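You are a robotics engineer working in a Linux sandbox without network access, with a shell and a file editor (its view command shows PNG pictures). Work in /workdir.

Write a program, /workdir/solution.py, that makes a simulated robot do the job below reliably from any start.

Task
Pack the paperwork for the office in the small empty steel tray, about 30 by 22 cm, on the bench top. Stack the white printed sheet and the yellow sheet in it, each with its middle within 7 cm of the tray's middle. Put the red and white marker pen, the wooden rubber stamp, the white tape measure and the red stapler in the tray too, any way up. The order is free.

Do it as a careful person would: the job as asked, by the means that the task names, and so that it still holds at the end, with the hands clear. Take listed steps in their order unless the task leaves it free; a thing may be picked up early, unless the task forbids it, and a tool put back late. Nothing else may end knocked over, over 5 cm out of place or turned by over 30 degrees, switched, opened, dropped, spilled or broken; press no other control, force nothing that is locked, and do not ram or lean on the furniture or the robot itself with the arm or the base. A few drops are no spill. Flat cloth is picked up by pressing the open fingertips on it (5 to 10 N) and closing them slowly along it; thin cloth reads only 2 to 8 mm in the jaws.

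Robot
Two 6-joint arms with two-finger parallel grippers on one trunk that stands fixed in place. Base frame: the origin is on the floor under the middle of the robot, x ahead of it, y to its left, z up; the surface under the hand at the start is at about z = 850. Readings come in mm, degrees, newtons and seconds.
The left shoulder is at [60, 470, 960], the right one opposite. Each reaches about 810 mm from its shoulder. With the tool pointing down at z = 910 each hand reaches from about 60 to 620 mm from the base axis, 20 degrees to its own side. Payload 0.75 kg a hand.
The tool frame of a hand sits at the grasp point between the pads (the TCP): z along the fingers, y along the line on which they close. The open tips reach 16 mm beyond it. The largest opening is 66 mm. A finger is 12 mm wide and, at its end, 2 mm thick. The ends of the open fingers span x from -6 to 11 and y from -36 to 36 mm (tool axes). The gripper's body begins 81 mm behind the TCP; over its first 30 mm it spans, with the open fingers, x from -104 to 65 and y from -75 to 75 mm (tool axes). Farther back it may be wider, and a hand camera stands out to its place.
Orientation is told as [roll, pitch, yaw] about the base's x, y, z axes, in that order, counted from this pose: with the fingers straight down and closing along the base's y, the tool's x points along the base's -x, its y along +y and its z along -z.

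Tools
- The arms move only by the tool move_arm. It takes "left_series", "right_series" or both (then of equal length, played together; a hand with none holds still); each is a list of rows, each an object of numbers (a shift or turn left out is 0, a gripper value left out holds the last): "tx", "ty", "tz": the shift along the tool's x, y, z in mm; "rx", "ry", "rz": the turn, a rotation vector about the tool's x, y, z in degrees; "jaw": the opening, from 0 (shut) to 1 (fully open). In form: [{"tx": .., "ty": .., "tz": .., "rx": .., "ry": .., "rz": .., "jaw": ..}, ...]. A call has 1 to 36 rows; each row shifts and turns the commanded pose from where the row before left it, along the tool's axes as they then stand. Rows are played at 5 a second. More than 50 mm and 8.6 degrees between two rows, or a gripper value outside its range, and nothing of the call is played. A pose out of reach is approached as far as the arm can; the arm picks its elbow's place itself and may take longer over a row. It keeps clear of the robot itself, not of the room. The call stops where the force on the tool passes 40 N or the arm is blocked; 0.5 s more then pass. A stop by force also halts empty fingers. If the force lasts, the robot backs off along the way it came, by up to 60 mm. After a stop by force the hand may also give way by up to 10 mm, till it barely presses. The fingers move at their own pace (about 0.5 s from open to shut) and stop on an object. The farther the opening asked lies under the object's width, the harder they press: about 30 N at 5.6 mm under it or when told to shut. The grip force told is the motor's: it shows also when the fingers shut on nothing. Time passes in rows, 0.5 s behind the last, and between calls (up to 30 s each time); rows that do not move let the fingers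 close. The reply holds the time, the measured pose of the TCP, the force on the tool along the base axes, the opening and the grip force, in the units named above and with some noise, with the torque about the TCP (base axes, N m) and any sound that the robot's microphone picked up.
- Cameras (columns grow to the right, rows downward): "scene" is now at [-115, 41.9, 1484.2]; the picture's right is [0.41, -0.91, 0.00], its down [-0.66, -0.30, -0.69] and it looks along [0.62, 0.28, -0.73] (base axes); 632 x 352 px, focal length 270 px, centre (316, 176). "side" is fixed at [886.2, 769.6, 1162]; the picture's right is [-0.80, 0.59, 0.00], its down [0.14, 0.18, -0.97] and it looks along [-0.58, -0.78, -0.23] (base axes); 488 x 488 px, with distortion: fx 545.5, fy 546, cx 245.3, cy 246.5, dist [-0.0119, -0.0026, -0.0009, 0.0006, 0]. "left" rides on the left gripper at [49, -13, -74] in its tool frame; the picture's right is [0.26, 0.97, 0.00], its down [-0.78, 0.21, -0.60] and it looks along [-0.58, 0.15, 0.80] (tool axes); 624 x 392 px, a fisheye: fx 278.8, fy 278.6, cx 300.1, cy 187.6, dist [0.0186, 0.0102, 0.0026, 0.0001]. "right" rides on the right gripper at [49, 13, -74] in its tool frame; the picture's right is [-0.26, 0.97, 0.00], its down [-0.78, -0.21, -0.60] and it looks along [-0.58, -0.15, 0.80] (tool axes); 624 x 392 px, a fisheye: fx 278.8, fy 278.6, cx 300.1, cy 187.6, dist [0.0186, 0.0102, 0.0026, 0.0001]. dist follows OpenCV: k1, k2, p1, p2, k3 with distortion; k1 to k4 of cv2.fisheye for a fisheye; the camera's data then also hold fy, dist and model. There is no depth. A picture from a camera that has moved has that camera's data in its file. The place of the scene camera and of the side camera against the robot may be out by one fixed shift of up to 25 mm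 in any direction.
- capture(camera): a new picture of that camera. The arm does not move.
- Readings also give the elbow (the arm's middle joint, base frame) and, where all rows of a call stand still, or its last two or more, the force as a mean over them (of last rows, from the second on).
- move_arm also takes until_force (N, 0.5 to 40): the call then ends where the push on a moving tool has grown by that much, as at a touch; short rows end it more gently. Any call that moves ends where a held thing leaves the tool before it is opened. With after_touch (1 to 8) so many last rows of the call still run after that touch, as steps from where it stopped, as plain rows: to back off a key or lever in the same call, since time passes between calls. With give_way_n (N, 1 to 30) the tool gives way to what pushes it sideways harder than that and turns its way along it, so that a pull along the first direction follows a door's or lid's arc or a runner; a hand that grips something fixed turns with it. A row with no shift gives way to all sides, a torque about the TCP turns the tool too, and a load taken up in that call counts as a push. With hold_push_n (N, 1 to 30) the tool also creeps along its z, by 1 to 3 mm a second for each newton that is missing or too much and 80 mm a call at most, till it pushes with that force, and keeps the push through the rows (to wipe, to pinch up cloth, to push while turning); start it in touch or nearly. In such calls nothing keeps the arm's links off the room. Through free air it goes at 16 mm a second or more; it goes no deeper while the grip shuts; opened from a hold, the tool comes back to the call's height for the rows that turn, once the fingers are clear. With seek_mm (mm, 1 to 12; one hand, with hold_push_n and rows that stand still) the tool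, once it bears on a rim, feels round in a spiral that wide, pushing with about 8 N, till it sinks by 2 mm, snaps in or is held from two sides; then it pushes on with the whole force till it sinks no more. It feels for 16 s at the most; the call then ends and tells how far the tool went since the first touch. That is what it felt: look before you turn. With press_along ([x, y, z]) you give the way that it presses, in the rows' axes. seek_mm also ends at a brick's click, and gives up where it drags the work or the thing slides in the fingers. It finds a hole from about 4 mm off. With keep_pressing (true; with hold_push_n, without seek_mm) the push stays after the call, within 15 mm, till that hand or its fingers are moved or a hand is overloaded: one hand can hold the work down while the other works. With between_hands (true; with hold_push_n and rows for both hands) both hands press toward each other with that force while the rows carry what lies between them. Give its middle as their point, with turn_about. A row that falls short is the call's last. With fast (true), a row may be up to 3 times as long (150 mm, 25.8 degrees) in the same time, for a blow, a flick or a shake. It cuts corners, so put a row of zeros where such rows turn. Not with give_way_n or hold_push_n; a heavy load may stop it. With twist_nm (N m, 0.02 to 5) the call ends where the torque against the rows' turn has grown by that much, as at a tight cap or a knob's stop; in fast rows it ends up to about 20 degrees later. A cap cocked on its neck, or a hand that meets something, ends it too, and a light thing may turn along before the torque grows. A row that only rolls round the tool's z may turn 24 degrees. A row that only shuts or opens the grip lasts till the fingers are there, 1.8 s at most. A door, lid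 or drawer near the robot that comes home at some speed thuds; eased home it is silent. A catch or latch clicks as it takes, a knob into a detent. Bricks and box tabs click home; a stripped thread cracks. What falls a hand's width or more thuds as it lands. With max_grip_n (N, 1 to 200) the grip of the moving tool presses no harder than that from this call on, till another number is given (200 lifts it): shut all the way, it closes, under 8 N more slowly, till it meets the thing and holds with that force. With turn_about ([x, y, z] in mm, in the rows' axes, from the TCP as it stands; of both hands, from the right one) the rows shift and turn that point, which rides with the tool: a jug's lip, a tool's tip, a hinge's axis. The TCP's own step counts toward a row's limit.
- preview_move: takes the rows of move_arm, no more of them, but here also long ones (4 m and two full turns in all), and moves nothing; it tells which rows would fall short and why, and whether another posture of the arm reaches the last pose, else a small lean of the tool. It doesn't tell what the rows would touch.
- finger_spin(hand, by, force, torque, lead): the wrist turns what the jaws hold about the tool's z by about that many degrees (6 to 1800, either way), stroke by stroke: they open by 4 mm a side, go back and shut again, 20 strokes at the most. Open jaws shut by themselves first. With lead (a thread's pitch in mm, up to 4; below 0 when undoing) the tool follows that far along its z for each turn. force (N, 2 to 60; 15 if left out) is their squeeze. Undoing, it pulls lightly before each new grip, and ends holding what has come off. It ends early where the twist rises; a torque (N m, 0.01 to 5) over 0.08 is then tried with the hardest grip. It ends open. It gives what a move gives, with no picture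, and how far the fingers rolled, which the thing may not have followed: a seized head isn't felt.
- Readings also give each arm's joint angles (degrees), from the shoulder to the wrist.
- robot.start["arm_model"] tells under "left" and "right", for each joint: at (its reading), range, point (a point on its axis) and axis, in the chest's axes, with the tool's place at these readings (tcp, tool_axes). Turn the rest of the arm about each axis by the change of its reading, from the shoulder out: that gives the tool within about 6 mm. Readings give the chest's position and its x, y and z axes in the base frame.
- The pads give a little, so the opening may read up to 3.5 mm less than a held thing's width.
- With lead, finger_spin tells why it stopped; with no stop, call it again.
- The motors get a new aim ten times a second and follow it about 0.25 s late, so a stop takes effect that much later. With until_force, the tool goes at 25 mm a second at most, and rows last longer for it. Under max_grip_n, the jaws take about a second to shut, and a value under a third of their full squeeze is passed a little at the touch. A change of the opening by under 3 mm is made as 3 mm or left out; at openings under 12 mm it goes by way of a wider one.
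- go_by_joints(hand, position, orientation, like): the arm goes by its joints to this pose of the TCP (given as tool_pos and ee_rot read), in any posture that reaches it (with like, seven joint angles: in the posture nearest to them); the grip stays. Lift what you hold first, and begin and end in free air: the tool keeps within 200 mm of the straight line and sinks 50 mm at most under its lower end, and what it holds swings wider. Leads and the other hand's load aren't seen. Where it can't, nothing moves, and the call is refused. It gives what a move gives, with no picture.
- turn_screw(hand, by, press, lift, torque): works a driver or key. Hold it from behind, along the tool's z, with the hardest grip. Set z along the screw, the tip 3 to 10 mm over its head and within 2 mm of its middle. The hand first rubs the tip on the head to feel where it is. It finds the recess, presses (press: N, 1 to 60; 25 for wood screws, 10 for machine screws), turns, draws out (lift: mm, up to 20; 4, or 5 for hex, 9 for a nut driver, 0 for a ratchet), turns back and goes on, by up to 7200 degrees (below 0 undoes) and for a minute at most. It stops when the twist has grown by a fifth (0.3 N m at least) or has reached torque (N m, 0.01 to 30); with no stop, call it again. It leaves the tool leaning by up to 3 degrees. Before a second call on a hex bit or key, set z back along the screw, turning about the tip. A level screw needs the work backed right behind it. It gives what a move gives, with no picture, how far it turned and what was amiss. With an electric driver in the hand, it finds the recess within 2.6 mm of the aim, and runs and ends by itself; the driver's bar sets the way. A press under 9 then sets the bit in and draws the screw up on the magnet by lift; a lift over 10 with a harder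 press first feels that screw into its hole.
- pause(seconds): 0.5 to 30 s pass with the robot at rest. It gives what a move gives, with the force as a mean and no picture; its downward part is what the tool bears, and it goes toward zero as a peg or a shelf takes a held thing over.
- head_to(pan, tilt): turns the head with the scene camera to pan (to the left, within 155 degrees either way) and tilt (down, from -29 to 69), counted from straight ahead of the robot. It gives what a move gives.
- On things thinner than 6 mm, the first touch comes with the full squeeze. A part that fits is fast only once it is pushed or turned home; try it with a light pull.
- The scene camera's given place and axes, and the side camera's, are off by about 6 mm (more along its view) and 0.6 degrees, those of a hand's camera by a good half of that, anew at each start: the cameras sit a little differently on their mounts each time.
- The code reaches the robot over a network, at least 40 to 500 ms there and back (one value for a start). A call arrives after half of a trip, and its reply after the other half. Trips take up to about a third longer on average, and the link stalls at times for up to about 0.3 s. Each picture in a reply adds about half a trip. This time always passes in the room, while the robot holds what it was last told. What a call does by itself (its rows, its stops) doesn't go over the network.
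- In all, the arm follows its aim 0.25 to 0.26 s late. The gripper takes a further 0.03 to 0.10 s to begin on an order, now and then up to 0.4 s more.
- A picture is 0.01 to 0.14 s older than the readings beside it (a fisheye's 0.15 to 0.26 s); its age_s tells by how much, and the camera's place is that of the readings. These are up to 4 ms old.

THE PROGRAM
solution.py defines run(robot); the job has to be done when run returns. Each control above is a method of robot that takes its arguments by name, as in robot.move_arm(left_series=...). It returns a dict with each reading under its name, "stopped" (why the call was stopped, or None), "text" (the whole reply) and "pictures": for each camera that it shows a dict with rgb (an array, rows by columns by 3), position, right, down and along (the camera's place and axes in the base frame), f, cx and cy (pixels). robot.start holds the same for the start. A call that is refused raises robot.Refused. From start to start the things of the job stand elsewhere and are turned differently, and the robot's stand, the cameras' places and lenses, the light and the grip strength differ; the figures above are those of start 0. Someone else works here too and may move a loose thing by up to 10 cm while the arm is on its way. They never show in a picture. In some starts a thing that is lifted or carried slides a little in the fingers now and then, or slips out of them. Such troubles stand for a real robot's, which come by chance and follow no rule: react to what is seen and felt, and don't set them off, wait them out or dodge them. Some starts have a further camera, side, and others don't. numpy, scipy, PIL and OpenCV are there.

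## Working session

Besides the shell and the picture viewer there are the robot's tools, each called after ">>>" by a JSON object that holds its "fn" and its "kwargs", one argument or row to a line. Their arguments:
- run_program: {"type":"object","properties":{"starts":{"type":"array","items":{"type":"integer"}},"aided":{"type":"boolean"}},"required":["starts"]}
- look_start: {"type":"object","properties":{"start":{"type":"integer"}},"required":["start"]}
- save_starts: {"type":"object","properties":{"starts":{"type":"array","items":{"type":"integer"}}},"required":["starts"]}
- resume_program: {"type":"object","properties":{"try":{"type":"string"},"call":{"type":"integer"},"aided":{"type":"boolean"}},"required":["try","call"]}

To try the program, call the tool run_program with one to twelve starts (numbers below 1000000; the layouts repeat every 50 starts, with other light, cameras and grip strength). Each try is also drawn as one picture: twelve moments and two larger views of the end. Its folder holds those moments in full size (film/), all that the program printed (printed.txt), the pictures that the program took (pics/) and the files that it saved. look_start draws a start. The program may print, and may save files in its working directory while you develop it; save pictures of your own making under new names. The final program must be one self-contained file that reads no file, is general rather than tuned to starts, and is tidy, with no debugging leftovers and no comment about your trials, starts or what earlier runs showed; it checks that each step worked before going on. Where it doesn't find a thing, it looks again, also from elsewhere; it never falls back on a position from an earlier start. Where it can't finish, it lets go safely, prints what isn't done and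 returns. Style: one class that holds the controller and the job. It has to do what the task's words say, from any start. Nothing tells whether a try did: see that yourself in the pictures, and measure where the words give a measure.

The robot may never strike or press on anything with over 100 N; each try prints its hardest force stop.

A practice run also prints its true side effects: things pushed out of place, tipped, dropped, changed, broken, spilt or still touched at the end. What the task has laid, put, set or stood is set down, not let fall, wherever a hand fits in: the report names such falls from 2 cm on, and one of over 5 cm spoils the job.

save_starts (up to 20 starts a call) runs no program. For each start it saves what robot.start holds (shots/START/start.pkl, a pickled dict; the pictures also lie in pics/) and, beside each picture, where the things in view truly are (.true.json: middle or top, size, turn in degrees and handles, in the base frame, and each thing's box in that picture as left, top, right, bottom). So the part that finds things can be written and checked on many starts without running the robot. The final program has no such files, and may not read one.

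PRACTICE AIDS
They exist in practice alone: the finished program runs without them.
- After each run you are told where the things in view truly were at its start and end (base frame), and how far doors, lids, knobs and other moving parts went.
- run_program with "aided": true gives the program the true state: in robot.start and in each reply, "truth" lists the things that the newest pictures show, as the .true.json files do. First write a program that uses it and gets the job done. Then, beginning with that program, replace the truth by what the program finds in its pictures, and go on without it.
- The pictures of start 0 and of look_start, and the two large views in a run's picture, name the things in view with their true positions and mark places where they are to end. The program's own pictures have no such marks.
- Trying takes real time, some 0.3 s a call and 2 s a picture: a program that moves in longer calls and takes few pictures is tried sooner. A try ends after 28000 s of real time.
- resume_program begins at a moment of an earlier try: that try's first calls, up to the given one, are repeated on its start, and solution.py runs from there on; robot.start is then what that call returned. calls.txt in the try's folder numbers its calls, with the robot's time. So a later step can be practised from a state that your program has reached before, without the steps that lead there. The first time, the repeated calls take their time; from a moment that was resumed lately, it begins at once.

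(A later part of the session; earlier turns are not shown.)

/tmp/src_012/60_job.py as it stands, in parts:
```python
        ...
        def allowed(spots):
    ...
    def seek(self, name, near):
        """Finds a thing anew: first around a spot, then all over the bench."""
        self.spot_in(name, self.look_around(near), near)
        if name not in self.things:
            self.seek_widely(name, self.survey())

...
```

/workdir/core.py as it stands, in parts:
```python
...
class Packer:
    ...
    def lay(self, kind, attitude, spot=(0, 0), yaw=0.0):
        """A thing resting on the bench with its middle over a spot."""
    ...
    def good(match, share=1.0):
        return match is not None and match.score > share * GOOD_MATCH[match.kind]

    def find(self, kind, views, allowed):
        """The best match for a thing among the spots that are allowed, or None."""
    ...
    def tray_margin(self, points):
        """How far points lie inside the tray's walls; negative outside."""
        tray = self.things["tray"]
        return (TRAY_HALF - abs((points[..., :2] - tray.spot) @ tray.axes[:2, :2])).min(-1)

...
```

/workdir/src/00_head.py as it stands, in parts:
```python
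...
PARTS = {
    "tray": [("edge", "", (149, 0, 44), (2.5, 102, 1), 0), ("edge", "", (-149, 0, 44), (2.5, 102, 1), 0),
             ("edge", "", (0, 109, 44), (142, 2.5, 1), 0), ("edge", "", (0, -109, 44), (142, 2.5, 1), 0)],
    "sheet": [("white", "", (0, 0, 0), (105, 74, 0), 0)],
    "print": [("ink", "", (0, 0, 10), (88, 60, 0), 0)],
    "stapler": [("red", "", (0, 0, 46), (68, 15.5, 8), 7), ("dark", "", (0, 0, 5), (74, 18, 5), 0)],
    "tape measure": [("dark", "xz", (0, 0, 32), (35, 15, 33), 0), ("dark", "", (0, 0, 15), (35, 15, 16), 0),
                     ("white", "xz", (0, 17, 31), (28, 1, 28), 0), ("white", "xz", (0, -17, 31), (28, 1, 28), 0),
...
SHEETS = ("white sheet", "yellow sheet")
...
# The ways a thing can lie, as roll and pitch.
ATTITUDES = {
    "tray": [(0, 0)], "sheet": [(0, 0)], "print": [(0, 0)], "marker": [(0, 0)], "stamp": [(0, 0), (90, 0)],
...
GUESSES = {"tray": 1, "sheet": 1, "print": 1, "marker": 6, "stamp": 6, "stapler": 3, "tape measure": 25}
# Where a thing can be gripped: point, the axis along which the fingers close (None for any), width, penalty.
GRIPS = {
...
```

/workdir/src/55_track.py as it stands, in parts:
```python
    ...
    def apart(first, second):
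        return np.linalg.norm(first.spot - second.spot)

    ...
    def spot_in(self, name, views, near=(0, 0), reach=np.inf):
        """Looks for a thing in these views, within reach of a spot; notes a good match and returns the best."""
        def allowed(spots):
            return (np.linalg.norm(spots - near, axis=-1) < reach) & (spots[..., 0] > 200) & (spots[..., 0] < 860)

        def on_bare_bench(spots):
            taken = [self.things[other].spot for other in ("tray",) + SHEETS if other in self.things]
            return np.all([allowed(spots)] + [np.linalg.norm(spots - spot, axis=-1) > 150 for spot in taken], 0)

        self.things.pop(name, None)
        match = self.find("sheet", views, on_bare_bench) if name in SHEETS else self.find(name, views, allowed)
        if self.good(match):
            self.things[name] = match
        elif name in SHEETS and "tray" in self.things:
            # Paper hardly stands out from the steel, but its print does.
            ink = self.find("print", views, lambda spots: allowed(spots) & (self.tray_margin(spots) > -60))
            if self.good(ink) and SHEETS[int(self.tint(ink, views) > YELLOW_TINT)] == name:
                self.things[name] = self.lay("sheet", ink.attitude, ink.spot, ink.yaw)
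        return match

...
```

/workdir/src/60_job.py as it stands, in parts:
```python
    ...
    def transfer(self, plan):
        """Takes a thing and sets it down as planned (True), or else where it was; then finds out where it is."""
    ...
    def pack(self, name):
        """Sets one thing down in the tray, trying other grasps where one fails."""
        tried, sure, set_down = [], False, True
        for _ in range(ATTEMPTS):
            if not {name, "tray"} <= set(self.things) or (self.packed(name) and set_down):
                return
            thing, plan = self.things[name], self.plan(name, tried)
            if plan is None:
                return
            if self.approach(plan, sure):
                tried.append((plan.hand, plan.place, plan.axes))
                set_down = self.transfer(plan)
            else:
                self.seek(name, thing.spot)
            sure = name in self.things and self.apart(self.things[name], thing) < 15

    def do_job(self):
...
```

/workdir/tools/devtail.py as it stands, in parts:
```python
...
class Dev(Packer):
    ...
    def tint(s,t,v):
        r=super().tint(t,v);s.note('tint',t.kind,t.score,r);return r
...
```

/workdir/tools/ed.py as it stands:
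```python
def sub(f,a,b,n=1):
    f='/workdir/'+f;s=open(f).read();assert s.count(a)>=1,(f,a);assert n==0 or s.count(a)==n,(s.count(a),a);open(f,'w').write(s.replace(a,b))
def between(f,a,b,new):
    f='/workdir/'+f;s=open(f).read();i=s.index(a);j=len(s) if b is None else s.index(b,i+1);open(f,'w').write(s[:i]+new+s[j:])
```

```bash
cd /workdir && cat src/10_motion.py src/90_run.py; cat tools/build.sh; cat tools/job.py; cat tools/ed.py
```

```text
    # ------------------------------------------------------------------ kinematics

    @staticmethod
    def turn(axis, degrees):
        """Rotation matrices about x, y or z, for one angle or an array of them."""
        angle = np.radians(degrees)
        k = "xyz".index(axis)
        i, j = (k + 1) % 3, (k + 2) % 3
        matrix = np.zeros(np.shape(angle) + (3, 3))
        matrix[..., k, k] = 1
        matrix[..., i, i] = matrix[..., j, j] = np.cos(angle)
        matrix[..., j, i] = np.sin(angle)
        matrix[..., i, j] = -np.sin(angle)
        return matrix

    @staticmethod
    def twist(vector):
        return Rotation.from_rotvec(vector, degrees=True).as_matrix()

    @staticmethod
    def untwist(matrix):
        return Rotation.from_matrix(matrix).as_rotvec(degrees=True)

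    def forward(self, hand, joints):
        """The tool's place and axes at these joint angles."""
        q, side = np.moveaxis(np.asarray(joints, float), -1, 0), SIDE[hand]
        waist = self.turn("z", side * q[0])
        upper = waist @ self.turn("y", q[1] + ARM_BEND)
        lower = waist @ self.turn("y", q[1] + q[2])
        axes = lower @ self.turn("z", side * q[3]) @ self.turn("y", q[4]) @ self.turn("z", side * q[5])
        place = SHOULDER[hand] + upper[..., 2] * UPPER_ARM + lower[..., 2] * FOREARM + axes[..., 2] * HAND_LENGTH
        return place, axes

    def inverse(self, hand, place, axes):
        """Joint angles for tool poses, and whether each pose is within reach."""
        side = SIDE[hand]
        x, y, z = np.moveaxis(place - axes[..., 2] * HAND_LENGTH - SHOULDER[hand], -1, 0)
        cosine = (x * x + y * y + z * z - UPPER_ARM ** 2 - FOREARM ** 2) / (2 * UPPER_ARM * FOREARM)
        bend = np.arccos(np.clip(cosine, -1, 1))
        lean = np.arctan2(np.hypot(x, y), z) - np.arctan2(FOREARM * np.sin(bend), UPPER_ARM + FOREARM * np.cos(bend))
        waist, lean, bend = np.degrees([np.arctan2(y, x), lean, bend])
        wrist = np.swapaxes(self.turn("z", waist) @ self.turn("y", lean + bend), -1, -2) @ axes
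        joints = np.stack([
            side * waist, lean - ARM_BEND, bend + ARM_BEND,
            side * np.degrees(np.arctan2(wrist[..., 1, 2], wrist[..., 0, 2])),
            np.degrees(np.arccos(np.clip(wrist[..., 2, 2], -1, 1))),
            side * np.degrees(np.arctan2(wrist[..., 2, 1], -wrist[..., 2, 0]))], -1)
        read = joints - self.offsets[hand][:6]
        return joints, ((read >= JOINT_LOW) & (read <= JOINT_HIGH)).all(-1)

    # ------------------------------------------------------------------ readings

    def read_pose(self, hand):
        """The tool's pose as the motors tell it."""
        turned = Rotation.from_euler("xyz", self.reply[hand + "_ee_rot"], degrees=True).as_matrix()
        return np.array(self.reply[hand + "_tool_pos"], float), turned @ self.turn("y", 180)

    def read_joints(self, hand):
        return np.delete(np.array(self.reply[hand + "_joint angles"], float), 2)

    def joints(self, hand):
        return self.read_joints(hand) + self.offsets[hand][:6]

    def pose(self, hand):
        """The tool's pose, corrected by the calibration."""
        return self.forward(hand, self.joints(hand))

    def opening(self, hand):
        return self.reply[hand + "_width"]

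    # ------------------------------------------------------------------ motion

    def went_through(self, hand):
        """Whether the last call ran to its end; after a stop, moves count from where the arm is."""
        if self.reply["stopped"]:
            self.aim[hand], self.goal[hand], self.lead[hand] = self.read_pose(hand), self.joints(hand), np.zeros(6)
        return not self.reply["stopped"]

    def play(self, hand, rows):
        """Plays rows; False if the robot refused or stopped them."""
        for first in range(0, len(rows), 36):
            try:
                self.reply = self.robot.move_arm(**{hand + "_series": rows[first:first + 36]})
            except self.robot.Refused:
                self.reply = dict(self.reply, stopped="refused")
            if not self.went_through(hand):
                return False
        return True

    def anchor(self, hand):
        """In free air: states the aim absolutely, as rows that fall short leave the robot counting from elsewhere."""
        place, axes = self.aim[hand]
        angles = Rotation.from_matrix(axes @ self.turn("y", 180)).as_euler("xyz", degrees=True)
        with suppress(self.robot.Refused):
            self.reply = self.robot.go_by_joints(hand=hand, position=place.tolist(), orientation=angles.tolist(),
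                                                 like=list(self.reply[hand + "_joint angles"]))
            self.went_through(hand)

    def take_up_lag(self, hand):
        """In free air: counts from where the arm really is, so that the next move makes up for its lag."""
        self.trim[hand] += self.goal[hand] - self.joints(hand)
        self.goal[hand] = self.joints(hand)

    def follow(self, hand, path):
        """Moves through a list of joint angles, aiming ahead of each joint by what its friction holds back."""
        rows = []
        for joints in path:
            self.lead[hand] = np.clip(self.lead[hand] + (joints - self.goal[hand]) / 0.3, -1, 1)
            self.goal[hand] = joints
            ahead = self.lead[hand] * JOINT_FRICTION + self.trim[hand]
            aim = np.clip(joints - self.offsets[hand][:6] + ahead, JOINT_LOW - JOINT_SPARE, JOINT_HIGH + JOINT_SPARE)
            place, axes = self.forward(hand, aim)
            last_place, last_axes = self.aim[hand]
            swing = self.untwist(last_axes.T @ axes)
            parts = int(max(np.linalg.norm(place - last_place) / 49, np.linalg.norm(swing) / 8.5)) + 1
            for part in range(parts):
                shift = (last_axes @ self.twist(swing * part / parts)).T @ (place - last_place)
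                rows.append(dict(zip(("tx", "ty", "tz", "rx", "ry", "rz"), (np.r_[shift, swing] / parts).tolist())))
            self.aim[hand] = place, axes
        return self.play(hand, rows)

    @staticmethod
    def ease(steps):
        """Shares of a way that takes so many steps at full speed, with a gentle start and end."""
        count = int(np.ceil(steps)) + 2
        speed = np.minimum(np.minimum(np.arange(1, count + 1), np.arange(count, 0, -1) - 0.5), 3)
        return np.cumsum(speed) / speed.sum()

    def even_path(self, hand, stations):
        """A path through a list of joint angles along which the tool moves at an even pace."""
        corners = [self.goal[hand], *stations]
        path = np.concatenate([np.linspace(a, b, 6) for a, b in zip(corners, corners[1:])])
        places, axes = self.forward(hand, path)
        turns = np.linalg.norm(self.untwist(np.swapaxes(axes[:-1], 1, 2) @ axes[1:]), axis=1)
        steps = np.r_[0, np.cumsum(np.maximum(np.linalg.norm(np.diff(places, axis=0), axis=1) / 40, turns / 7.8))]
        moments = self.ease(steps[-1]) * steps[-1]
        return np.array([np.interp(moments, steps, angles) for angles in path.T]).T

    def hop(self, hand, joints):
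        """Goes to these joint angles first up and then down.

        Where shoulder and elbow of a stretched arm turn opposite ways, their friction reads as a large force.
        """
        top = joints.copy()
        top[1:3] = np.minimum(self.goal[hand], joints)[1:3] - 2
        for way, station in ((-1, top), (1, joints)):
            self.lead[hand][1:3] = way
            if not self.follow(hand, self.even_path(hand, [station])):
                return False
        return True

    def pass_along(self, hand, path):
        """Follows a path through free air, hopping on after a stop unless the arm is blocked or its load is gone."""
        moving, opening = True, self.opening(hand)
        for _ in range(6):
            if moving and self.follow(hand, path):
                return True
            if "blocked" in self.reply["stopped"] or self.opening(hand) < opening / 2:
                break
            if moving:
                path = path[min(abs(path - self.goal[hand]).sum(1).argmin() + 3, len(path) - 1):]
            moving = self.hop(hand, path[0])
        return False

    def lifted(self, hand, joints):
        """These joint angles with the shoulder raised until the whole hand is at travelling height."""
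        tries = joints - np.outer(np.arange(0, 40, 0.5), np.eye(6)[1])
        places, axes = self.forward(hand, tries)
        balls = self.hand_balls(FULL_OPENING)
        return tries[np.argmax((places[:, 2:] + axes[:, 2] @ balls[:, :3].T - balls[:, 3]).min(1) > TRAVEL_HEIGHT)]

    def travel(self, hand, joints):
        """Goes up, over and down to these joint angles, with the other arm out of the way."""
        other = HANDS[hand == "left"]
        if abs(self.goal[other] - PARKED).max() > 10 and joints is not PARKED:
            self.travel(other, PARKED)
        self.trim[hand] = np.zeros(6)
        if self.goal[hand][2] < min(42, joints[2] - 8):
            self.hop(hand, self.goal[hand] + (50 - self.goal[hand][2]) * np.array([0, -0.7, 1, 0, -0.3, 0]))
        stations = [self.lifted(hand, station) for station in np.linspace(self.goal[hand], joints, 9)]
        return self.pass_along(hand, self.even_path(hand, stations + [joints]))

    def line_to(self, hand, place, axes, step):
        """Moves the tool along a straight line, as far as it reaches."""
        start, start_axes = self.forward(hand, self.goal[hand])
        swing = self.untwist(start_axes.T @ axes)
        shares = self.ease(max(np.linalg.norm(place - start) / step, np.linalg.norm(swing) / 6))[:, None]
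        path, reached = self.inverse(hand, start + shares * (place - start), start_axes @ self.twist(shares * swing))
        path = path[np.logical_and.accumulate(reached)]
        return len(path) > 0 and self.follow(hand, path) and reached.all()

    def set_opening(self, hand, opening, step=FULL_OPENING):
        """Moves the fingers, by no less than the step in each row."""
        rows = max(int(abs(opening - self.opening(hand)) / step), 1)
        openings = np.linspace(self.opening(hand), opening, rows + 1)[1:]
        return self.play(hand, [{"jaw": float(np.clip(o / FULL_OPENING, 0, 1))} for o in openings])

    def press(self, hand, force):
        """Bears down with shoulder and elbow alone, so that the wrist keeps both fingertips level."""
        joints = self.goal[hand].copy()
        reach = np.linalg.norm((self.forward(hand, joints)[0] - SHOULDER[hand])[:2])
        levers = np.array([reach, reach - UPPER_ARM * np.sin(np.radians(joints[1] + ARM_BEND))])
        joints[1:3] += force * levers / JOINT_STIFFNESS
        self.lead[hand] *= [0, 1, 1, 0, 0, 0]
        return self.follow(hand, np.linspace(self.goal[hand], joints, 4)[1:])



def run(robot):
    Packer(robot).do_job()
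#!/bin/bash
# build.sh [experiment.py]   (no argument: final build)
cd /workdir
cat src/[0-8]*.py > core.py
if [ -z "$1" ]; then cat src/*.py > solution.py; else cat core.py tools/devtail.py $1 > solution.py; fi
python3 -c "import ast;ast.parse(open('solution.py').read())"
awk 'length>120{print FILENAME":"FNR" too long"}' src/*.py
python3 tools/lint.py
def experiment(d):
    d.do_job()
def sub(f,a,b,n=1):
    f='/workdir/'+f;s=open(f).read();assert s.count(a)>=1,(f,a);assert n==0 or s.count(a)==n,(s.count(a),a);open(f,'w').write(s.replace(a,b))
def between(f,a,b,new):
    f='/workdir/'+f;s=open(f).read();i=s.index(a);j=len(s) if b is None else s.index(b,i+1);open(f,'w').write(s[:i]+new+s[j:])
```

```bash
cd /workdir && python3 - <<'E'
import sys; sys.path.insert(0,'tools')
from ed import *
sub('src/60_job.py','''                set_down = self.transfer(plan)
            else:
                self.seek(name, thing.spot)
            sure = name in self.things and self.apart(self.things[name], thing) < 15
''','''                set_down, sure = self.transfer(plan), False
            else:
                self.seek(name, thing.spot)
                sure = name in self.things and self.apart(self.things[name], thing) < 30
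''')
sub('src/00_head.py','''    "print": [("ink", "", (0, 0, 10), (88, 60, 0), 0)],
''','''    "print": [("ink", "", (0, 0, 10), (88, 60, 0), 0)],
    "dye": [("yellow", "", (0, 0, 15), (98, 72, 0), 0)],
''')
between('src/00_head.py','ATTITUDES = {','# Where a thing can be gripped','''ATTITUDES = {kind: [(0, 0)] for kind in PARTS} | {
    "stamp": [(0, 0), (90, 0)], "stapler": [(0, 0), (90, 0), (-90, 0)], "tape measure": [(0, 0), (90, 0)]}
GOOD_MATCH = {"tray": 0.38, "sheet": 0.5, "print": 0.3, "dye": 0.5,
              "marker": 0.55, "stamp": 0.55, "stapler": 0.5, "tape measure": 0.45}
YELLOW_TINT = 0.2
GUESSES = dict.fromkeys(PARTS, 1) | {"marker": 6, "stamp": 6, "stapler": 3, "tape measure": 25}
''')
sub('src/55_track.py','''            # Paper hardly stands out from the steel, but its print does.
            ink = self.find("print", views, lambda spots: allowed(spots) & (self.tray_margin(spots) > -60))
            if self.good(ink) and SHEETS[int(self.tint(ink, views) > YELLOW_TINT)] == name:
                self.things[name] = self.lay("sheet", ink.attitude, ink.spot, ink.yaw)
''','''            # Paper hardly stands out from the steel, but its print or its dye does.
            kind = ("print", "dye")[SHEETS.index(name)]
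            mark = self.find(kind, views, lambda spots: allowed(spots) & (self.tray_margin(spots) > -60))
            if self.good(mark) and SHEETS[int(self.tint(mark, views) > YELLOW_TINT)] == name:
                self.things[name] = self.lay("sheet", mark.attitude, mark.spot, mark.yaw)
''')
E
python3 --version; cat tools/devtail.py; cat exp/faults.py; cat tools/fault.py; cat src/20_camera.py | head -90
```

```text
Python 3.13.15

import pickle, time
np.set_printoptions(precision=2,suppress=True,linewidth=200)
class Tap:
    def __init__(s,robot):
        s.r=robot;s.start=robot.start;s.Refused=robot.Refused;s.truth={};s.n=0;s.busy=None;s.upd(robot.start)
    def upd(s,o):
        t=o.get('truth') or []
        for x in (t['things'] if isinstance(t,dict) else t): 
            b=s.truth.get(x['name']);s.truth[x['name']]=x
            if b and 'centre' in x and x['name'] not in('stapler arm','mould of fresh concrete','concrete cube',s.busy) and not x['name'].startswith('goal') and np.linalg.norm(np.subtract(x['centre'],b['centre']))>7:
                open('log.txt','a').write(f"   >> call {s.n} MOVED {x['name']} {b['centre']} -> {x['centre']} yaw {b.get('yaw')} -> {x.get('yaw')} tilt {x.get('tilt')}\n")
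    def __getattr__(s,k):
        def f(**a):
            o=getattr(s.r,k)(**a);s.upd(o);s.n+=1
            ex={a:b for a,b in o.items() if b and not a.startswith(('left','right','chest','head')) and a not in('t','text','pictures','truth','taken','stops so far') and not a.startswith('stopped ')}
            if ex: open('log.txt','a').write(f'   !! call {s.n} {k} {ex}\n')
            return o
        return f
PEEK=False
NAMES={'tray':'sample tray','white sheet':'cube test sheet','yellow sheet':'delivery note','stapler':'stapler','tape measure':'tape measure','stamp':'rubber stamp','marker':'marker pen'}
class Dev(Packer):
    def __init__(s,robot):
        s.all=[];s.history=[];s.moves=[];super().__init__(Tap(robot));s.truth=s.robot.truth
    def note(s,*a):
        with open('log.txt','a') as f: print(f"[{s.robot.n} {s.reply['t']:.0f}s v{len(s.all)-1}]",*[round(float(x),2) if isinstance(x,(float,np.floating)) else x for x in a],file=f)
    def look(s,c):
        for u in s.all[:-36]+s.all[29:-6]:
            if not getattr(s,'stock',0): vars(u).pop('colours',None);vars(u).pop('light',None)
        v=super().look(c);v.truth=dict(s.truth);v.reply={k:x for k,x in s.reply.items() if k not in('pictures','truth','text')};v.index=len(s.all);s.all.append(v);return v
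    def state(s,h,tag=''):
        p,R=s.pose(h);g,G=s.forward(h,s.goal[h])
        s.note(tag,h,'at',p.round(1),'err',(p-g).round(1),s.untwist(R@G.T).round(1),'dq',s.joints(h)-s.goal[h],'F',s.reply[h+'_contact_force'],'w',s.opening(h),s.reply[h+'_grip_force'])
    def told(s,name,m):
        if m is None: return None
        o=f'{m.spot.round(0)} yaw {m.yaw:.0f} att {m.attitude[0]} score {m.score:.2f}'
        t=s.truth.get(NAMES[name])
        if t: o+=f" | truth d {(m.spot-t['centre'][:2]).round(0)} z {t['centre'][2]} yaw {t.get('yaw')} tilt {t.get('tilt')}"+(f" open {t['lies_open']} top {t['top_z']}" if 'lies_open' in t else '')
        return o
    def calibrate(s,views):
        r=super().calibrate(views);s.note('calibrated' if r else 'CALIBRATION False',s.offsets);return r
    def take_stock(s):
        s.stock=1;super().take_stock();s.stock=0;s.snapshot()
        for u in s.all: vars(u).pop('colours',None);vars(u).pop('light',None)
    def spot_in(s,name,*a):
        m=super().spot_in(name,*a);s.note('spot',name,name in s.things,s.told(name,s.things.get(name,m)));return m
    def tint(s,t,v):
        r=super().tint(t,v);s.note('tint',t.kind,t.score,r);return r
    def confirm(s,name,v):
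        t=s.things[name];r=super().confirm(name,v)
        if not r or name!='tray': s.note('confirm' if name!='tray' else 'check',name,r,s.told(name,s.fits[-2]),'shift',s.fits[-2].spot-t.spot,s.fits[-1].spot-t.spot)
        return r
    def fit(s,*a,**k):
        m=super().fit(*a,**k);s.fits=getattr(s,'fits',[])[-1:]+[m];return m
    def off_centre(s,t,v):
        r=super().off_centre(t,v)
        if r>10: s.note('off centre',r,r<30)
        return r
    def tray_moved(s,v):
        r=super().tray_moved(v)
        if r: s.note('TRAY MOVED',s.told('tray',s.things['tray']))
        return r
    def plan(s,name,*a):
        s.history.append((s.robot.n,dict(s.things)));t=time.process_time();p=super().plan(name,*a)
        if p: s.note('PLAN',name,p.hand,p.lean,p.cost,p.in_tray,p.end_spot.round(),round(p.turn),f'{time.process_time()-t:.0f}s')
        else: s.note('NOPLAN',name)
        return p
    def lower_to(s,h,*a):
        r=super().lower_to(h,*a);s.state(h,f'down {r}');return r
    def take(s,p):
        r=super().take(p);s.state(p.hand,f'held {r}');return r
    def haul(s,p):
        super().haul(p);s.state(p.hand,'hauled')
    def lift(s,p):
        s.robot.busy=NAMES[p.name];r=super().lift(p);s.state(p.hand,f'lifted {r}');return r
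    def deliver(s,p):
        r=super().deliver(p)
        if not r: s.state(p.hand,'delivered False')
        return r
    def let_go(s,p):
        super().let_go(p);s.robot.busy=None
    def play(s,h,rows):
        cmd=s.inverse(h,*s.aim[h])[0];q0=s.read_joints(h);ok=super().play(h,rows)
        s.moves.append((s.robot.n,h,len(rows),cmd,q0,s.read_joints(h),s.reply[h+'_contact_force'],ok,s.robot.busy,s.aim[h],s.read_pose(h),s.reply['text']));return ok
    def snapshot(s):
        s.world=dict(things=dict(s.things),front=s.front,ground=s.ground,offsets=dict(s.offsets))
    def dump(s):
        keep=('camera','rgb','focal','centre','fisheye','given','joints','place','axes','truth','reply','index')
        for i in range(0,len(s.all),40): pickle.dump([{k:getattr(v,k) for k in keep} for v in s.all[i:i+40]],open(f'views{i//40}.pkl','wb'))
        pickle.dump(dict(offsets=s.offsets,mount=s.mount,history=s.history+[(s.robot.n,s.things)],moves=s.moves,world=getattr(s,'world',None)),open('data.pkl','wb'))
def run(robot):
    d=Dev(robot)
    try: experiment(d)
    finally: d.dump()
FAULTS=[((669,-159),{'drop stamp':0.4,'drop marker':0.5}),
((573,-107),{'drop white sheet':0.45,'drop stapler':0.3}),
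((604,-5),{'drop yellow sheet':0.25,'drop tape measure':0.3}),
((670,-168),{'tray white sheet':(50,-30),'drop stapler':0.55,'drop stamp':0.6}),
((594,-118),{'shift white sheet':(70,20),'shift stapler':(55,0),'drop tape measure':0.2}),
((641,0),{'drop yellow sheet':0.6,'shift marker':(45,0),'shift tape measure':(0,28)})]
def experiment(d):
    key=d.truth['stapler']['centre'][:2]
    faults=dict(min(FAULTS,key=lambda f:np.linalg.norm(np.subtract(f[0],key)))[1])
    d.note('faults',faults)
    along,take,deliver=d.pass_along,d.take,d.deliver
    def pass_along(h,path):
        name=[n for n in NAMES if NAMES[n]==d.robot.busy]
        f=faults.pop('drop '+name[0],None) if name else None
        if f is None: return along(h,path)
        along(h,path[:max(1,int(len(path)*f))]);w=d.opening(h)
        d.play(h,[{'jaw':(w+10)/66}]*3+[{'jaw':0}]*3);d.state(h,'FAULT dropped False');return False
    def take2(p):
        f=faults.pop('shift '+p.name,None)
        if f is not None:
            s=d.things[p.name].axes[:,:2]@f;p.place=p.place+s;d.note_shift(p.name,s[:2]);d.note('FAULT shift False')
            r=d.route(p);p.route=p.route if r is None else r
        return take(p)
    pack=d.pack
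    def pack2(name):
        f=faults.pop('tray '+name,None)
        if f is not None:
            for n in list(filter(d.packed,ITEMS))+['tray']: d.note_shift(n,np.array(f))
            d.note('FAULT tray False')
        return pack(name)
    d.pass_along,d.take,d.pack=pass_along,take2,pack2
    d.do_job()
    # ------------------------------------------------------------------ cameras

    @staticmethod
    def picture_axes(picture):
        return Rotation.from_matrix(np.array([picture["right"], picture["down"], picture["along"]]).T).as_matrix()

    def look(self, camera):
        """Takes a picture and returns it as a view with its calibrated camera pose."""
        picture = self.robot.capture(camera=camera)["pictures"][camera]
        view = SimpleNamespace(
            camera=camera, rgb=np.ascontiguousarray(picture["rgb"], np.uint8),
            focal=np.array([picture["f"], picture.get("fy", picture["f"])]),
            centre=np.array([picture["cx"], picture["cy"]]) - PIXEL_SHIFT,
            fisheye=picture["dist"] if picture.get("model") == "fisheye" else None,
            given=(np.array(picture["position"], float), self.picture_axes(picture)),
            joints=self.read_joints(camera) if camera in HANDS else None)
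        view.place, view.axes = self.camera_pose(view, self.offsets.get(camera), np.zeros(6))
        view.clear = self.clear_pixels(view, self.reply.get(camera + "_width"))
        return view

    def camera_pose(self, view, offsets, slack):
        """Where a view was taken, given joint offsets (6), mount errors (6) and a slack of its own (6)."""
        place, axes = view.given
        if view.camera in HANDS:
            tool, tool_axes = self.forward(view.camera, view.joints + offsets[:6])
            mount, mount_axes = self.mount[view.camera]
            place, axes = tool + tool_axes @ mount, tool_axes @ mount_axes
        return place + axes @ (offsets[6:9] + slack[:3]), axes @ self.twist(offsets[9:] + slack[3:])

    @staticmethod
    def project(view, points):
        """Pixel coordinates of points."""
        local = (np.asarray(points, np.float32) - view.place.astype(np.float32)) @ view.axes.astype(np.float32)
        if view.fisheye is None:
            scale = 1 / np.maximum(local[..., 2], 1)
        else:
            radius = np.hypot(local[..., 0], local[..., 1]) + 1e-6
            angle = np.arctan2(radius, local[..., 2])
            square = angle * angle
            k1, k2, k3, k4 = map(float, view.fisheye)
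            scale = angle * (1 + square * (k1 + square * (k2 + square * (k3 + square * k4)))) / radius
        return local[..., :2] * scale[..., None] * view.focal.astype(np.float32) + view.centre.astype(np.float32)

    @staticmethod
    def sample(image, pixels):
        """The image's values at a two-dimensional array of pixel coordinates; zero outside."""
        return cv2.remap(image, np.ascontiguousarray(pixels, np.float32), None, cv2.INTER_LINEAR)

    @staticmethod
    def grid(height):
        """The cells of the map of the bench, as points at one height."""
        x, y = np.meshgrid(*(MAP_ORIGIN[k] + CELL * np.arange(MAP_SHAPE[k]) for k in range(2)), indexing="ij")
        return np.stack([x, y, np.full_like(x, height)], -1).astype(np.float32)

    def clear_pixels(self, view, opening):
        """The pixels that show neither the fingers nor the black corners of a fisheye picture."""
        clear = np.ones(view.rgb.shape[:2], np.uint8)
        if view.camera in HANDS:
            rows, columns = np.indices(clear.shape)
            clear *= np.hypot(columns - view.centre[0], rows - view.centre[1]) < 1.1 * view.focal[0]
            place, axes = self.forward(view.camera, view.joints + self.offsets[view.camera][:6])
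            finger = np.r_[FINGER, FINGER[-4:] - (0, 0, 35)] + (0, opening / 2, 0)
            for side, first in product((1, -1), (0, 4, 8)):
                corners = finger[first:first + 8] * (1, side, 1)
                outline = self.project(view, place + ((corners + corners[:, None]) / 2).reshape(-1, 3) @ axes.T)
                cv2.fillConvexPoly(clear, cv2.convexHull(outline.astype(np.int32)), 0)
        return cv2.erode(clear, np.ones((13, 13)))

    # ------------------------------------------------------------------ calibration

    def bench_texture(self, view):
        """The view laid on the bench top, with its contrast evened out, and where it is usable."""
        points = self.grid(BENCH)
        pixels, rays = self.project(view, points), points - view.place
        grey = np.log(cv2.cvtColor(view.rgb, cv2.COLOR_RGB2GRAY).astype(np.float32) + 8)
        grey = self.sample(cv2.GaussianBlur(grey, (0, 0), 0.6), pixels)
        band = cv2.GaussianBlur(grey, (0, 0), 1) - cv2.GaussianBlur(grey, (0, 0), 3)
        band /= np.sqrt(cv2.GaussianBlur(band * band, (0, 0), 4) + 1e-4)
        steep = np.hypot(rays[..., 0], rays[..., 1]) < -1.6 * rays[..., 2]
        usable = cv2.erode(self.sample(view.clear, pixels) * steep, np.ones((9, 9)))
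        return band * usable, usable

    @staticmethod
    def match_patches(first, second, search, half=14, spacing=14):
        """Pairs of map cells at which two bench textures show the same spot."""
        shared = cv2.erode(first[1] & second[1], np.ones((2 * half + 1, 2 * half + 1)), borderValue=0)
        padded = np.pad(second[0], search)
        pairs = []
        for i, j in np.argwhere(shared[::spacing, ::spacing]) * spacing:
            patch = first[0][i - half:i + half + 1, j - half:j + half + 1]
```

```bash
cd /workdir && tools/build.sh "exp/faults.py tools/fault.py"
```

```text
(no output)
```

>>> {"fn": "run_program", "kwargs": {
  "starts": [16,18,19],
  "aided": true
}}

```text
start 16: the program ran to its end; ended at 486 s after 231 calls; force stops 0; side effects: none; picture: runs/023_start16/film.png
truly, at the start (base frame, mm): cube test sheet middle [410.0, -90.0, 850.0], its own corners [[493.0, 8.0, 850.0], [345.0, 21.0, 850.0], [327.0, -188.0, 850.0], [475.0, -201.0, 850.0]], 100% lying open; sample tray middle [440.0, 150.0, 872.0], turned 0.0 degrees; delivery note middle [410.0, 390.0, 850.0], its own corners [[471.0, 503.0, 850.0], [324.0, 485.0, 850.0], [349.0, 277.0, 850.0], [496.0, 295.0, 850.0]], 100% lying open; marker pen middle [514.0, -328.0, 859.0], turned 21.0 degrees; rubber stamp middle [405.0, -275.0, 889.0], turned 61.0 degrees; stapler middle [604.0, -5.0, 866.0], turned 172.0 degrees; tape measure middle [617.0, 379.0, 883.0], turned -139.0 degrees; rebound hammer plunger middle [700.0, 267.0, 875.0], slid to -0.0 (shut 0.0, open 60.0); stapler arm middle [603.0, -5.0, 891.0], turned to -0.0 degrees (shut 0.0, open 9.0); rebound hammer middle [700.0, 420.0, 877.0], turned -90.0 degrees; mould oil pot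 middle [730.0, 130.0, 872.0], turned -90.0 degrees
truly, at the end (base frame, mm): cube test sheet middle [446.0, 157.0, 856.0], its own corners [[546.0, 95.0, 875.0], [541.0, 240.0, 859.0], [334.0, 215.0, 854.0], [358.0, 69.0, 854.0]], 97% lying open; sample tray middle [440.0, 150.0, 872.0], turned 0.0 degrees; delivery note middle [421.0, 184.0, 860.0], its own corners [[499.0, 104.0, 866.0], [510.0, 248.0, 865.0], [340.0, 257.0, 864.0], [323.0, 130.0, 854.0]], 78% lying open; marker pen middle [364.0, 107.0, 863.0], turned 47.0 degrees; rubber stamp middle [449.0, 90.0, 896.0], turned 93.0 degrees; stapler middle [391.0, 179.0, 877.0], turned -137.0 degrees; tape measure middle [511.0, 181.0, 888.0], turned -165.0 degrees; probe thermometer middle [340.0, -670.0, 860.0], turned -90.0 degrees; cover meter middle [450.0, -731.0, 893.0], turned -90.0 degrees; mould of fresh concrete middle [640.0, -550.0, 906.0], turned -90.0 degrees; duster middle [415.0, 815.0, 863.0], its own corners [[477.0, 887.0, 852.0], [487.0, 812.0, 856.0], [332.0, 773.0, 851.0], [366.0, 868.0, 851.0]], 36% lying open; stapler arm middle [389.0, 176.0, 902.0], turned to -0.0 degrees (shut 0.0, open 9.0); mould of fresh concrete middle [640.0, -720.0, 906.0], turned -90.0 degrees; rebound hammer middle [700.0, 420.0, 877.0], turned -90.0 degrees; concrete cube middle [400.0, -900.0, 900.0], turned -90.0 degrees; bench scale tare button middle [744.0, -410.0, 914.0], slid to -0.0 (shut 0.0, open 2.0)
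truly, parts that move: rebound hammer plunger slides from 0 (shut) to 60 (open) mm: -0 at the start, -0 to -0 on the way, -0 at the end; stapler arm turns from 0 (shut) to 9 (open) degrees: -0 at the start, -0 to -0 on the way, -0 at the end; bench scale tare button slides from 0 (shut) to 2 (open) mm: -0 at the start, -0 to -0 on the way, -0 at the end; ultrasonic pulse tester sliding probe slides from 0 (shut) to 46 (open) mm: 0 at the start, 0 to 0 on the way, 0 at the end; ultrasonic pulse tester pulse button slides from 0 (shut) to 4 (open) mm: -0 at the start, -0 to -0 on the way, -0 at the end; ultrasonic pulse tester power switch turns from 0 (shut) to 60 (open) degrees: 0 at the start, 0 to 0 on the way, 0 at the end; cube height gauge jaw slides from 0 (shut) to 80 (open) mm: 0.3 at the start, 0.3 to 0.3 on the way, 0.3 at the end; tag printer print button slides from 0 (shut) to 4 (open) mm: -0 at the start, -0 to -0 on the way, -0 at the end
Everything is in the tray.

start 18: the program ran to its end; ended at 555 s after 277 calls; force stops 0; side effects: tape measure was dropped, not set down; tape measure was let fall 7 cm into its place; picture: runs/023_start18/film.png
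truly, at the start (base frame, mm): cube test sheet middle [360.0, -90.0, 850.0], its own corners [[443.0, 8.0, 850.0], [295.0, 21.0, 850.0], [277.0, -188.0, 850.0], [425.0, -201.0, 850.0]], 100% lying open; sample tray middle [390.0, 150.0, 872.0], turned 0.0 degrees; delivery note middle [360.0, 390.0, 850.0], its own corners [[421.0, 503.0, 850.0], [274.0, 485.0, 850.0], [299.0, 277.0, 850.0], [446.0, 295.0, 850.0]], 100% lying open; marker pen middle [560.0, -272.0, 859.0], turned 114.0 degrees; rubber stamp middle [367.0, -275.0, 889.0], turned -176.0 degrees; stapler middle [594.0, -118.0, 866.0], turned 23.0 degrees; tape measure middle [589.0, 212.0, 883.0], turned 106.0 degrees; stapler arm middle [595.0, -118.0, 891.0], turned to -0.0 degrees (shut 0.0, open 9.0); rebound hammer plunger middle [650.0, 267.0, 875.0], slid to -0.0 (shut 0.0, open 60.0); mould oil pot middle [680.0, 130.0, 872.0], turned -90.0 degrees
truly, at the end (base frame, mm): cube test sheet middle [411.0, 183.0, 858.0], its own corners [[310.0, 255.0, 879.0], [310.0, 113.0, 868.0], [513.0, 106.0, 854.0], [517.0, 254.0, 856.0]], 98% lying open; sample tray middle [390.0, 151.0, 872.0], turned 0.0 degrees; delivery note middle [359.0, 186.0, 882.0], its own corners [[335.0, 138.0, 882.0], [426.0, 242.0, 932.0], [289.0, 259.0, 926.0], [278.0, 113.0, 907.0]], 64% lying open; marker pen middle [285.0, 137.0, 864.0], turned 91.0 degrees; rubber stamp middle [458.0, 96.0, 893.0], turned -155.0 degrees; stapler middle [389.0, 122.0, 872.0], turned 46.0 degrees; tape measure middle [614.0, 228.0, 880.0], turned 90.0 degrees; probe thermometer middle [290.0, -670.0, 860.0], turned -90.0 degrees; mould of fresh concrete middle [590.0, -550.0, 906.0], turned -90.0 degrees; cover meter middle [400.0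, -731.0, 893.0], turned -90.0 degrees; mould of fresh concrete middle [590.0, -720.0, 906.0], turned -90.0 degrees; rebound hammer middle [650.0, 420.0, 877.0], turned -89.0 degrees; duster middle [365.0, 815.0, 863.0], its own corners [[427.0, 887.0, 852.0], [437.0, 812.0, 856.0], [282.0, 773.0, 851.0], [316.0, 868.0, 851.0]], 36% lying open; bench scale tare button middle [694.0, -410.0, 914.0], slid to -0.0 (shut 0.0, open 2.0); concrete cube middle [350.0, -900.0, 900.0], turned -90.0 degrees; stapler arm middle [393.0, 120.0, 897.0], turned to -0.0 degrees (shut 0.0, open 9.0)
truly, parts that move: stapler arm turns from 0 (shut) to 9 (open) degrees: -0 at the start, -0 to -0 on the way, -0 at the end; rebound hammer plunger slides from 0 (shut) to 60 (open) mm: -0 at the start, -0 to -0 on the way, -0 at the end; bench scale tare button slides from 0 (shut) to 2 (open) mm: -0 at the start, -0 to -0 on the way, -0 at the end; ultrasonic pulse tester sliding probe slides from 0 (shut) to 46 (open) mm: 0 at the start, 0 to 0 on the way, 0 at the end; ultrasonic pulse tester power switch turns from 0 (shut) to 60 (open) degrees: 0 at the start, 0 to 0 on the way, 0 at the end; ultrasonic pulse tester pulse button slides from 0 (shut) to 4 (open) mm: -0 at the start, -0 to -0 on the way, -0 at the end; cube height gauge jaw slides from 0 (shut) to 80 (open) mm: 0.3 at the start, 0.3 to 0.3 on the way, 0.3 at the end; tag printer print button slides from 0 (shut) to 4 (open) mm: -0 at the start, -0 to -0 on the way, -0 at the end
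Not in the tray: tape measure

start 19: the program ran to its end; ended at 473 s after 229 calls; force stops 0; side effects: none; picture: runs/023_start19/film.png
truly, at the start (base frame, mm): cube test sheet middle [360.0, -40.0, 850.0], its own corners [[443.0, 58.0, 850.0], [295.0, 71.0, 850.0], [277.0, -138.0, 850.0], [425.0, -151.0, 850.0]], 100% lying open; sample tray middle [390.0, 200.0, 872.0], turned 0.0 degrees; delivery note middle [360.0, 440.0, 850.0], its own corners [[421.0, 553.0, 850.0], [274.0, 535.0, 850.0], [299.0, 327.0, 850.0], [446.0, 345.0, 850.0]], 100% lying open; marker pen middle [501.0, -268.0, 859.0], turned 18.0 degrees; rubber stamp middle [332.0, -346.0, 889.0], turned 116.0 degrees; stapler middle [641.0, 0.0, 866.0], turned -173.0 degrees; tape measure middle [588.0, 269.0, 883.0], turned 64.0 degrees; stapler arm middle [640.0, 0.0, 891.0], turned to -0.0 degrees (shut 0.0, open 9.0); rebound hammer plunger middle [650.0, 317.0, 875.0], slid to -0.0 (shut 0.0, open 60.0); mould oil pot middle [680.0, 180.0, 872.0], turned -90.0 degrees
truly, at the end (base frame, mm): cube test sheet middle [350.0, 201.0, 856.0], its own corners [[261.0, 292.0, 854.0], [241.0, 147.0, 854.0], [439.0, 109.0, 854.0], [465.0, 255.0, 854.0]], 100% lying open; sample tray middle [388.0, 200.0, 872.0], turned 0.0 degrees; delivery note middle [389.0, 217.0, 859.0], its own corners [[499.0, 161.0, 861.0], [474.0, 306.0, 854.0], [279.0, 268.0, 866.0], [317.0, 126.0, 859.0]], 93% lying open; marker pen middle [296.0, 146.0, 884.0], turned 101.0 degrees; rubber stamp middle [361.0, 126.0, 895.0], turned 171.0 degrees; stapler middle [392.0, 233.0, 876.0], turned -133.0 degrees; tape measure middle [463.0, 228.0, 888.0], turned 43.0 degrees; probe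 thermometer middle [290.0, -620.0, 860.0], turned -90.0 degrees; cover meter middle [400.0, -681.0, 893.0], turned -90.0 degrees; mould of fresh concrete middle [590.0, -500.0, 906.0], turned -90.0 degrees; mould of fresh concrete middle [590.0, -670.0, 906.0], turned -90.0 degrees; stapler arm middle [393.0, 231.0, 901.0], turned to -0.0 degrees (shut 0.0, open 9.0); rebound hammer middle [650.0, 470.0, 877.0], turned -90.0 degrees; concrete cube middle [350.0, -850.0, 900.0], turned -90.0 degrees; bench scale tare button middle [694.0, -360.0, 914.0], slid to -0.0 (shut 0.0, open 2.0); duster middle [365.0, 865.0, 863.0], its own corners [[427.0, 937.0, 852.0], [438.0, 862.0, 856.0], [282.0, 823.0, 851.0], [316.0, 918.0, 851.0]], 36% lying open
truly, parts that move: stapler arm turns from 0 (shut) to 9 (open) degrees: -0 at the start, -0 to -0 on the way, -0 at the end; rebound hammer plunger slides from 0 (shut) to 60 (open) mm: -0 at the start, -0 to -0 on the way, -0 at the end; bench scale tare button slides from 0 (shut) to 2 (open) mm: -0 at the start, -0 to -0 on the way, -0 at the end; ultrasonic pulse tester sliding probe slides from 0 (shut) to 46 (open) mm: 0 at the start, 0 to 0 on the way, 0 at the end; ultrasonic pulse tester power switch turns from 0 (shut) to 60 (open) degrees: 0 at the start, 0 to 0 on the way, 0 at the end; ultrasonic pulse tester pulse button slides from 0 (shut) to 4 (open) mm: -0 at the start, -0 to -0 on the way, -0 at the end; cube height gauge jaw slides from 0 (shut) to 80 (open) mm: 0.3 at the start, 0.3 to 0.3 on the way, 0.3 at the end; tag printer print button slides from 0 (shut) to 4 (open) mm: -0 at the start, -0 to -0 on the way, -0 at the end
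Everything is in the tray.
```

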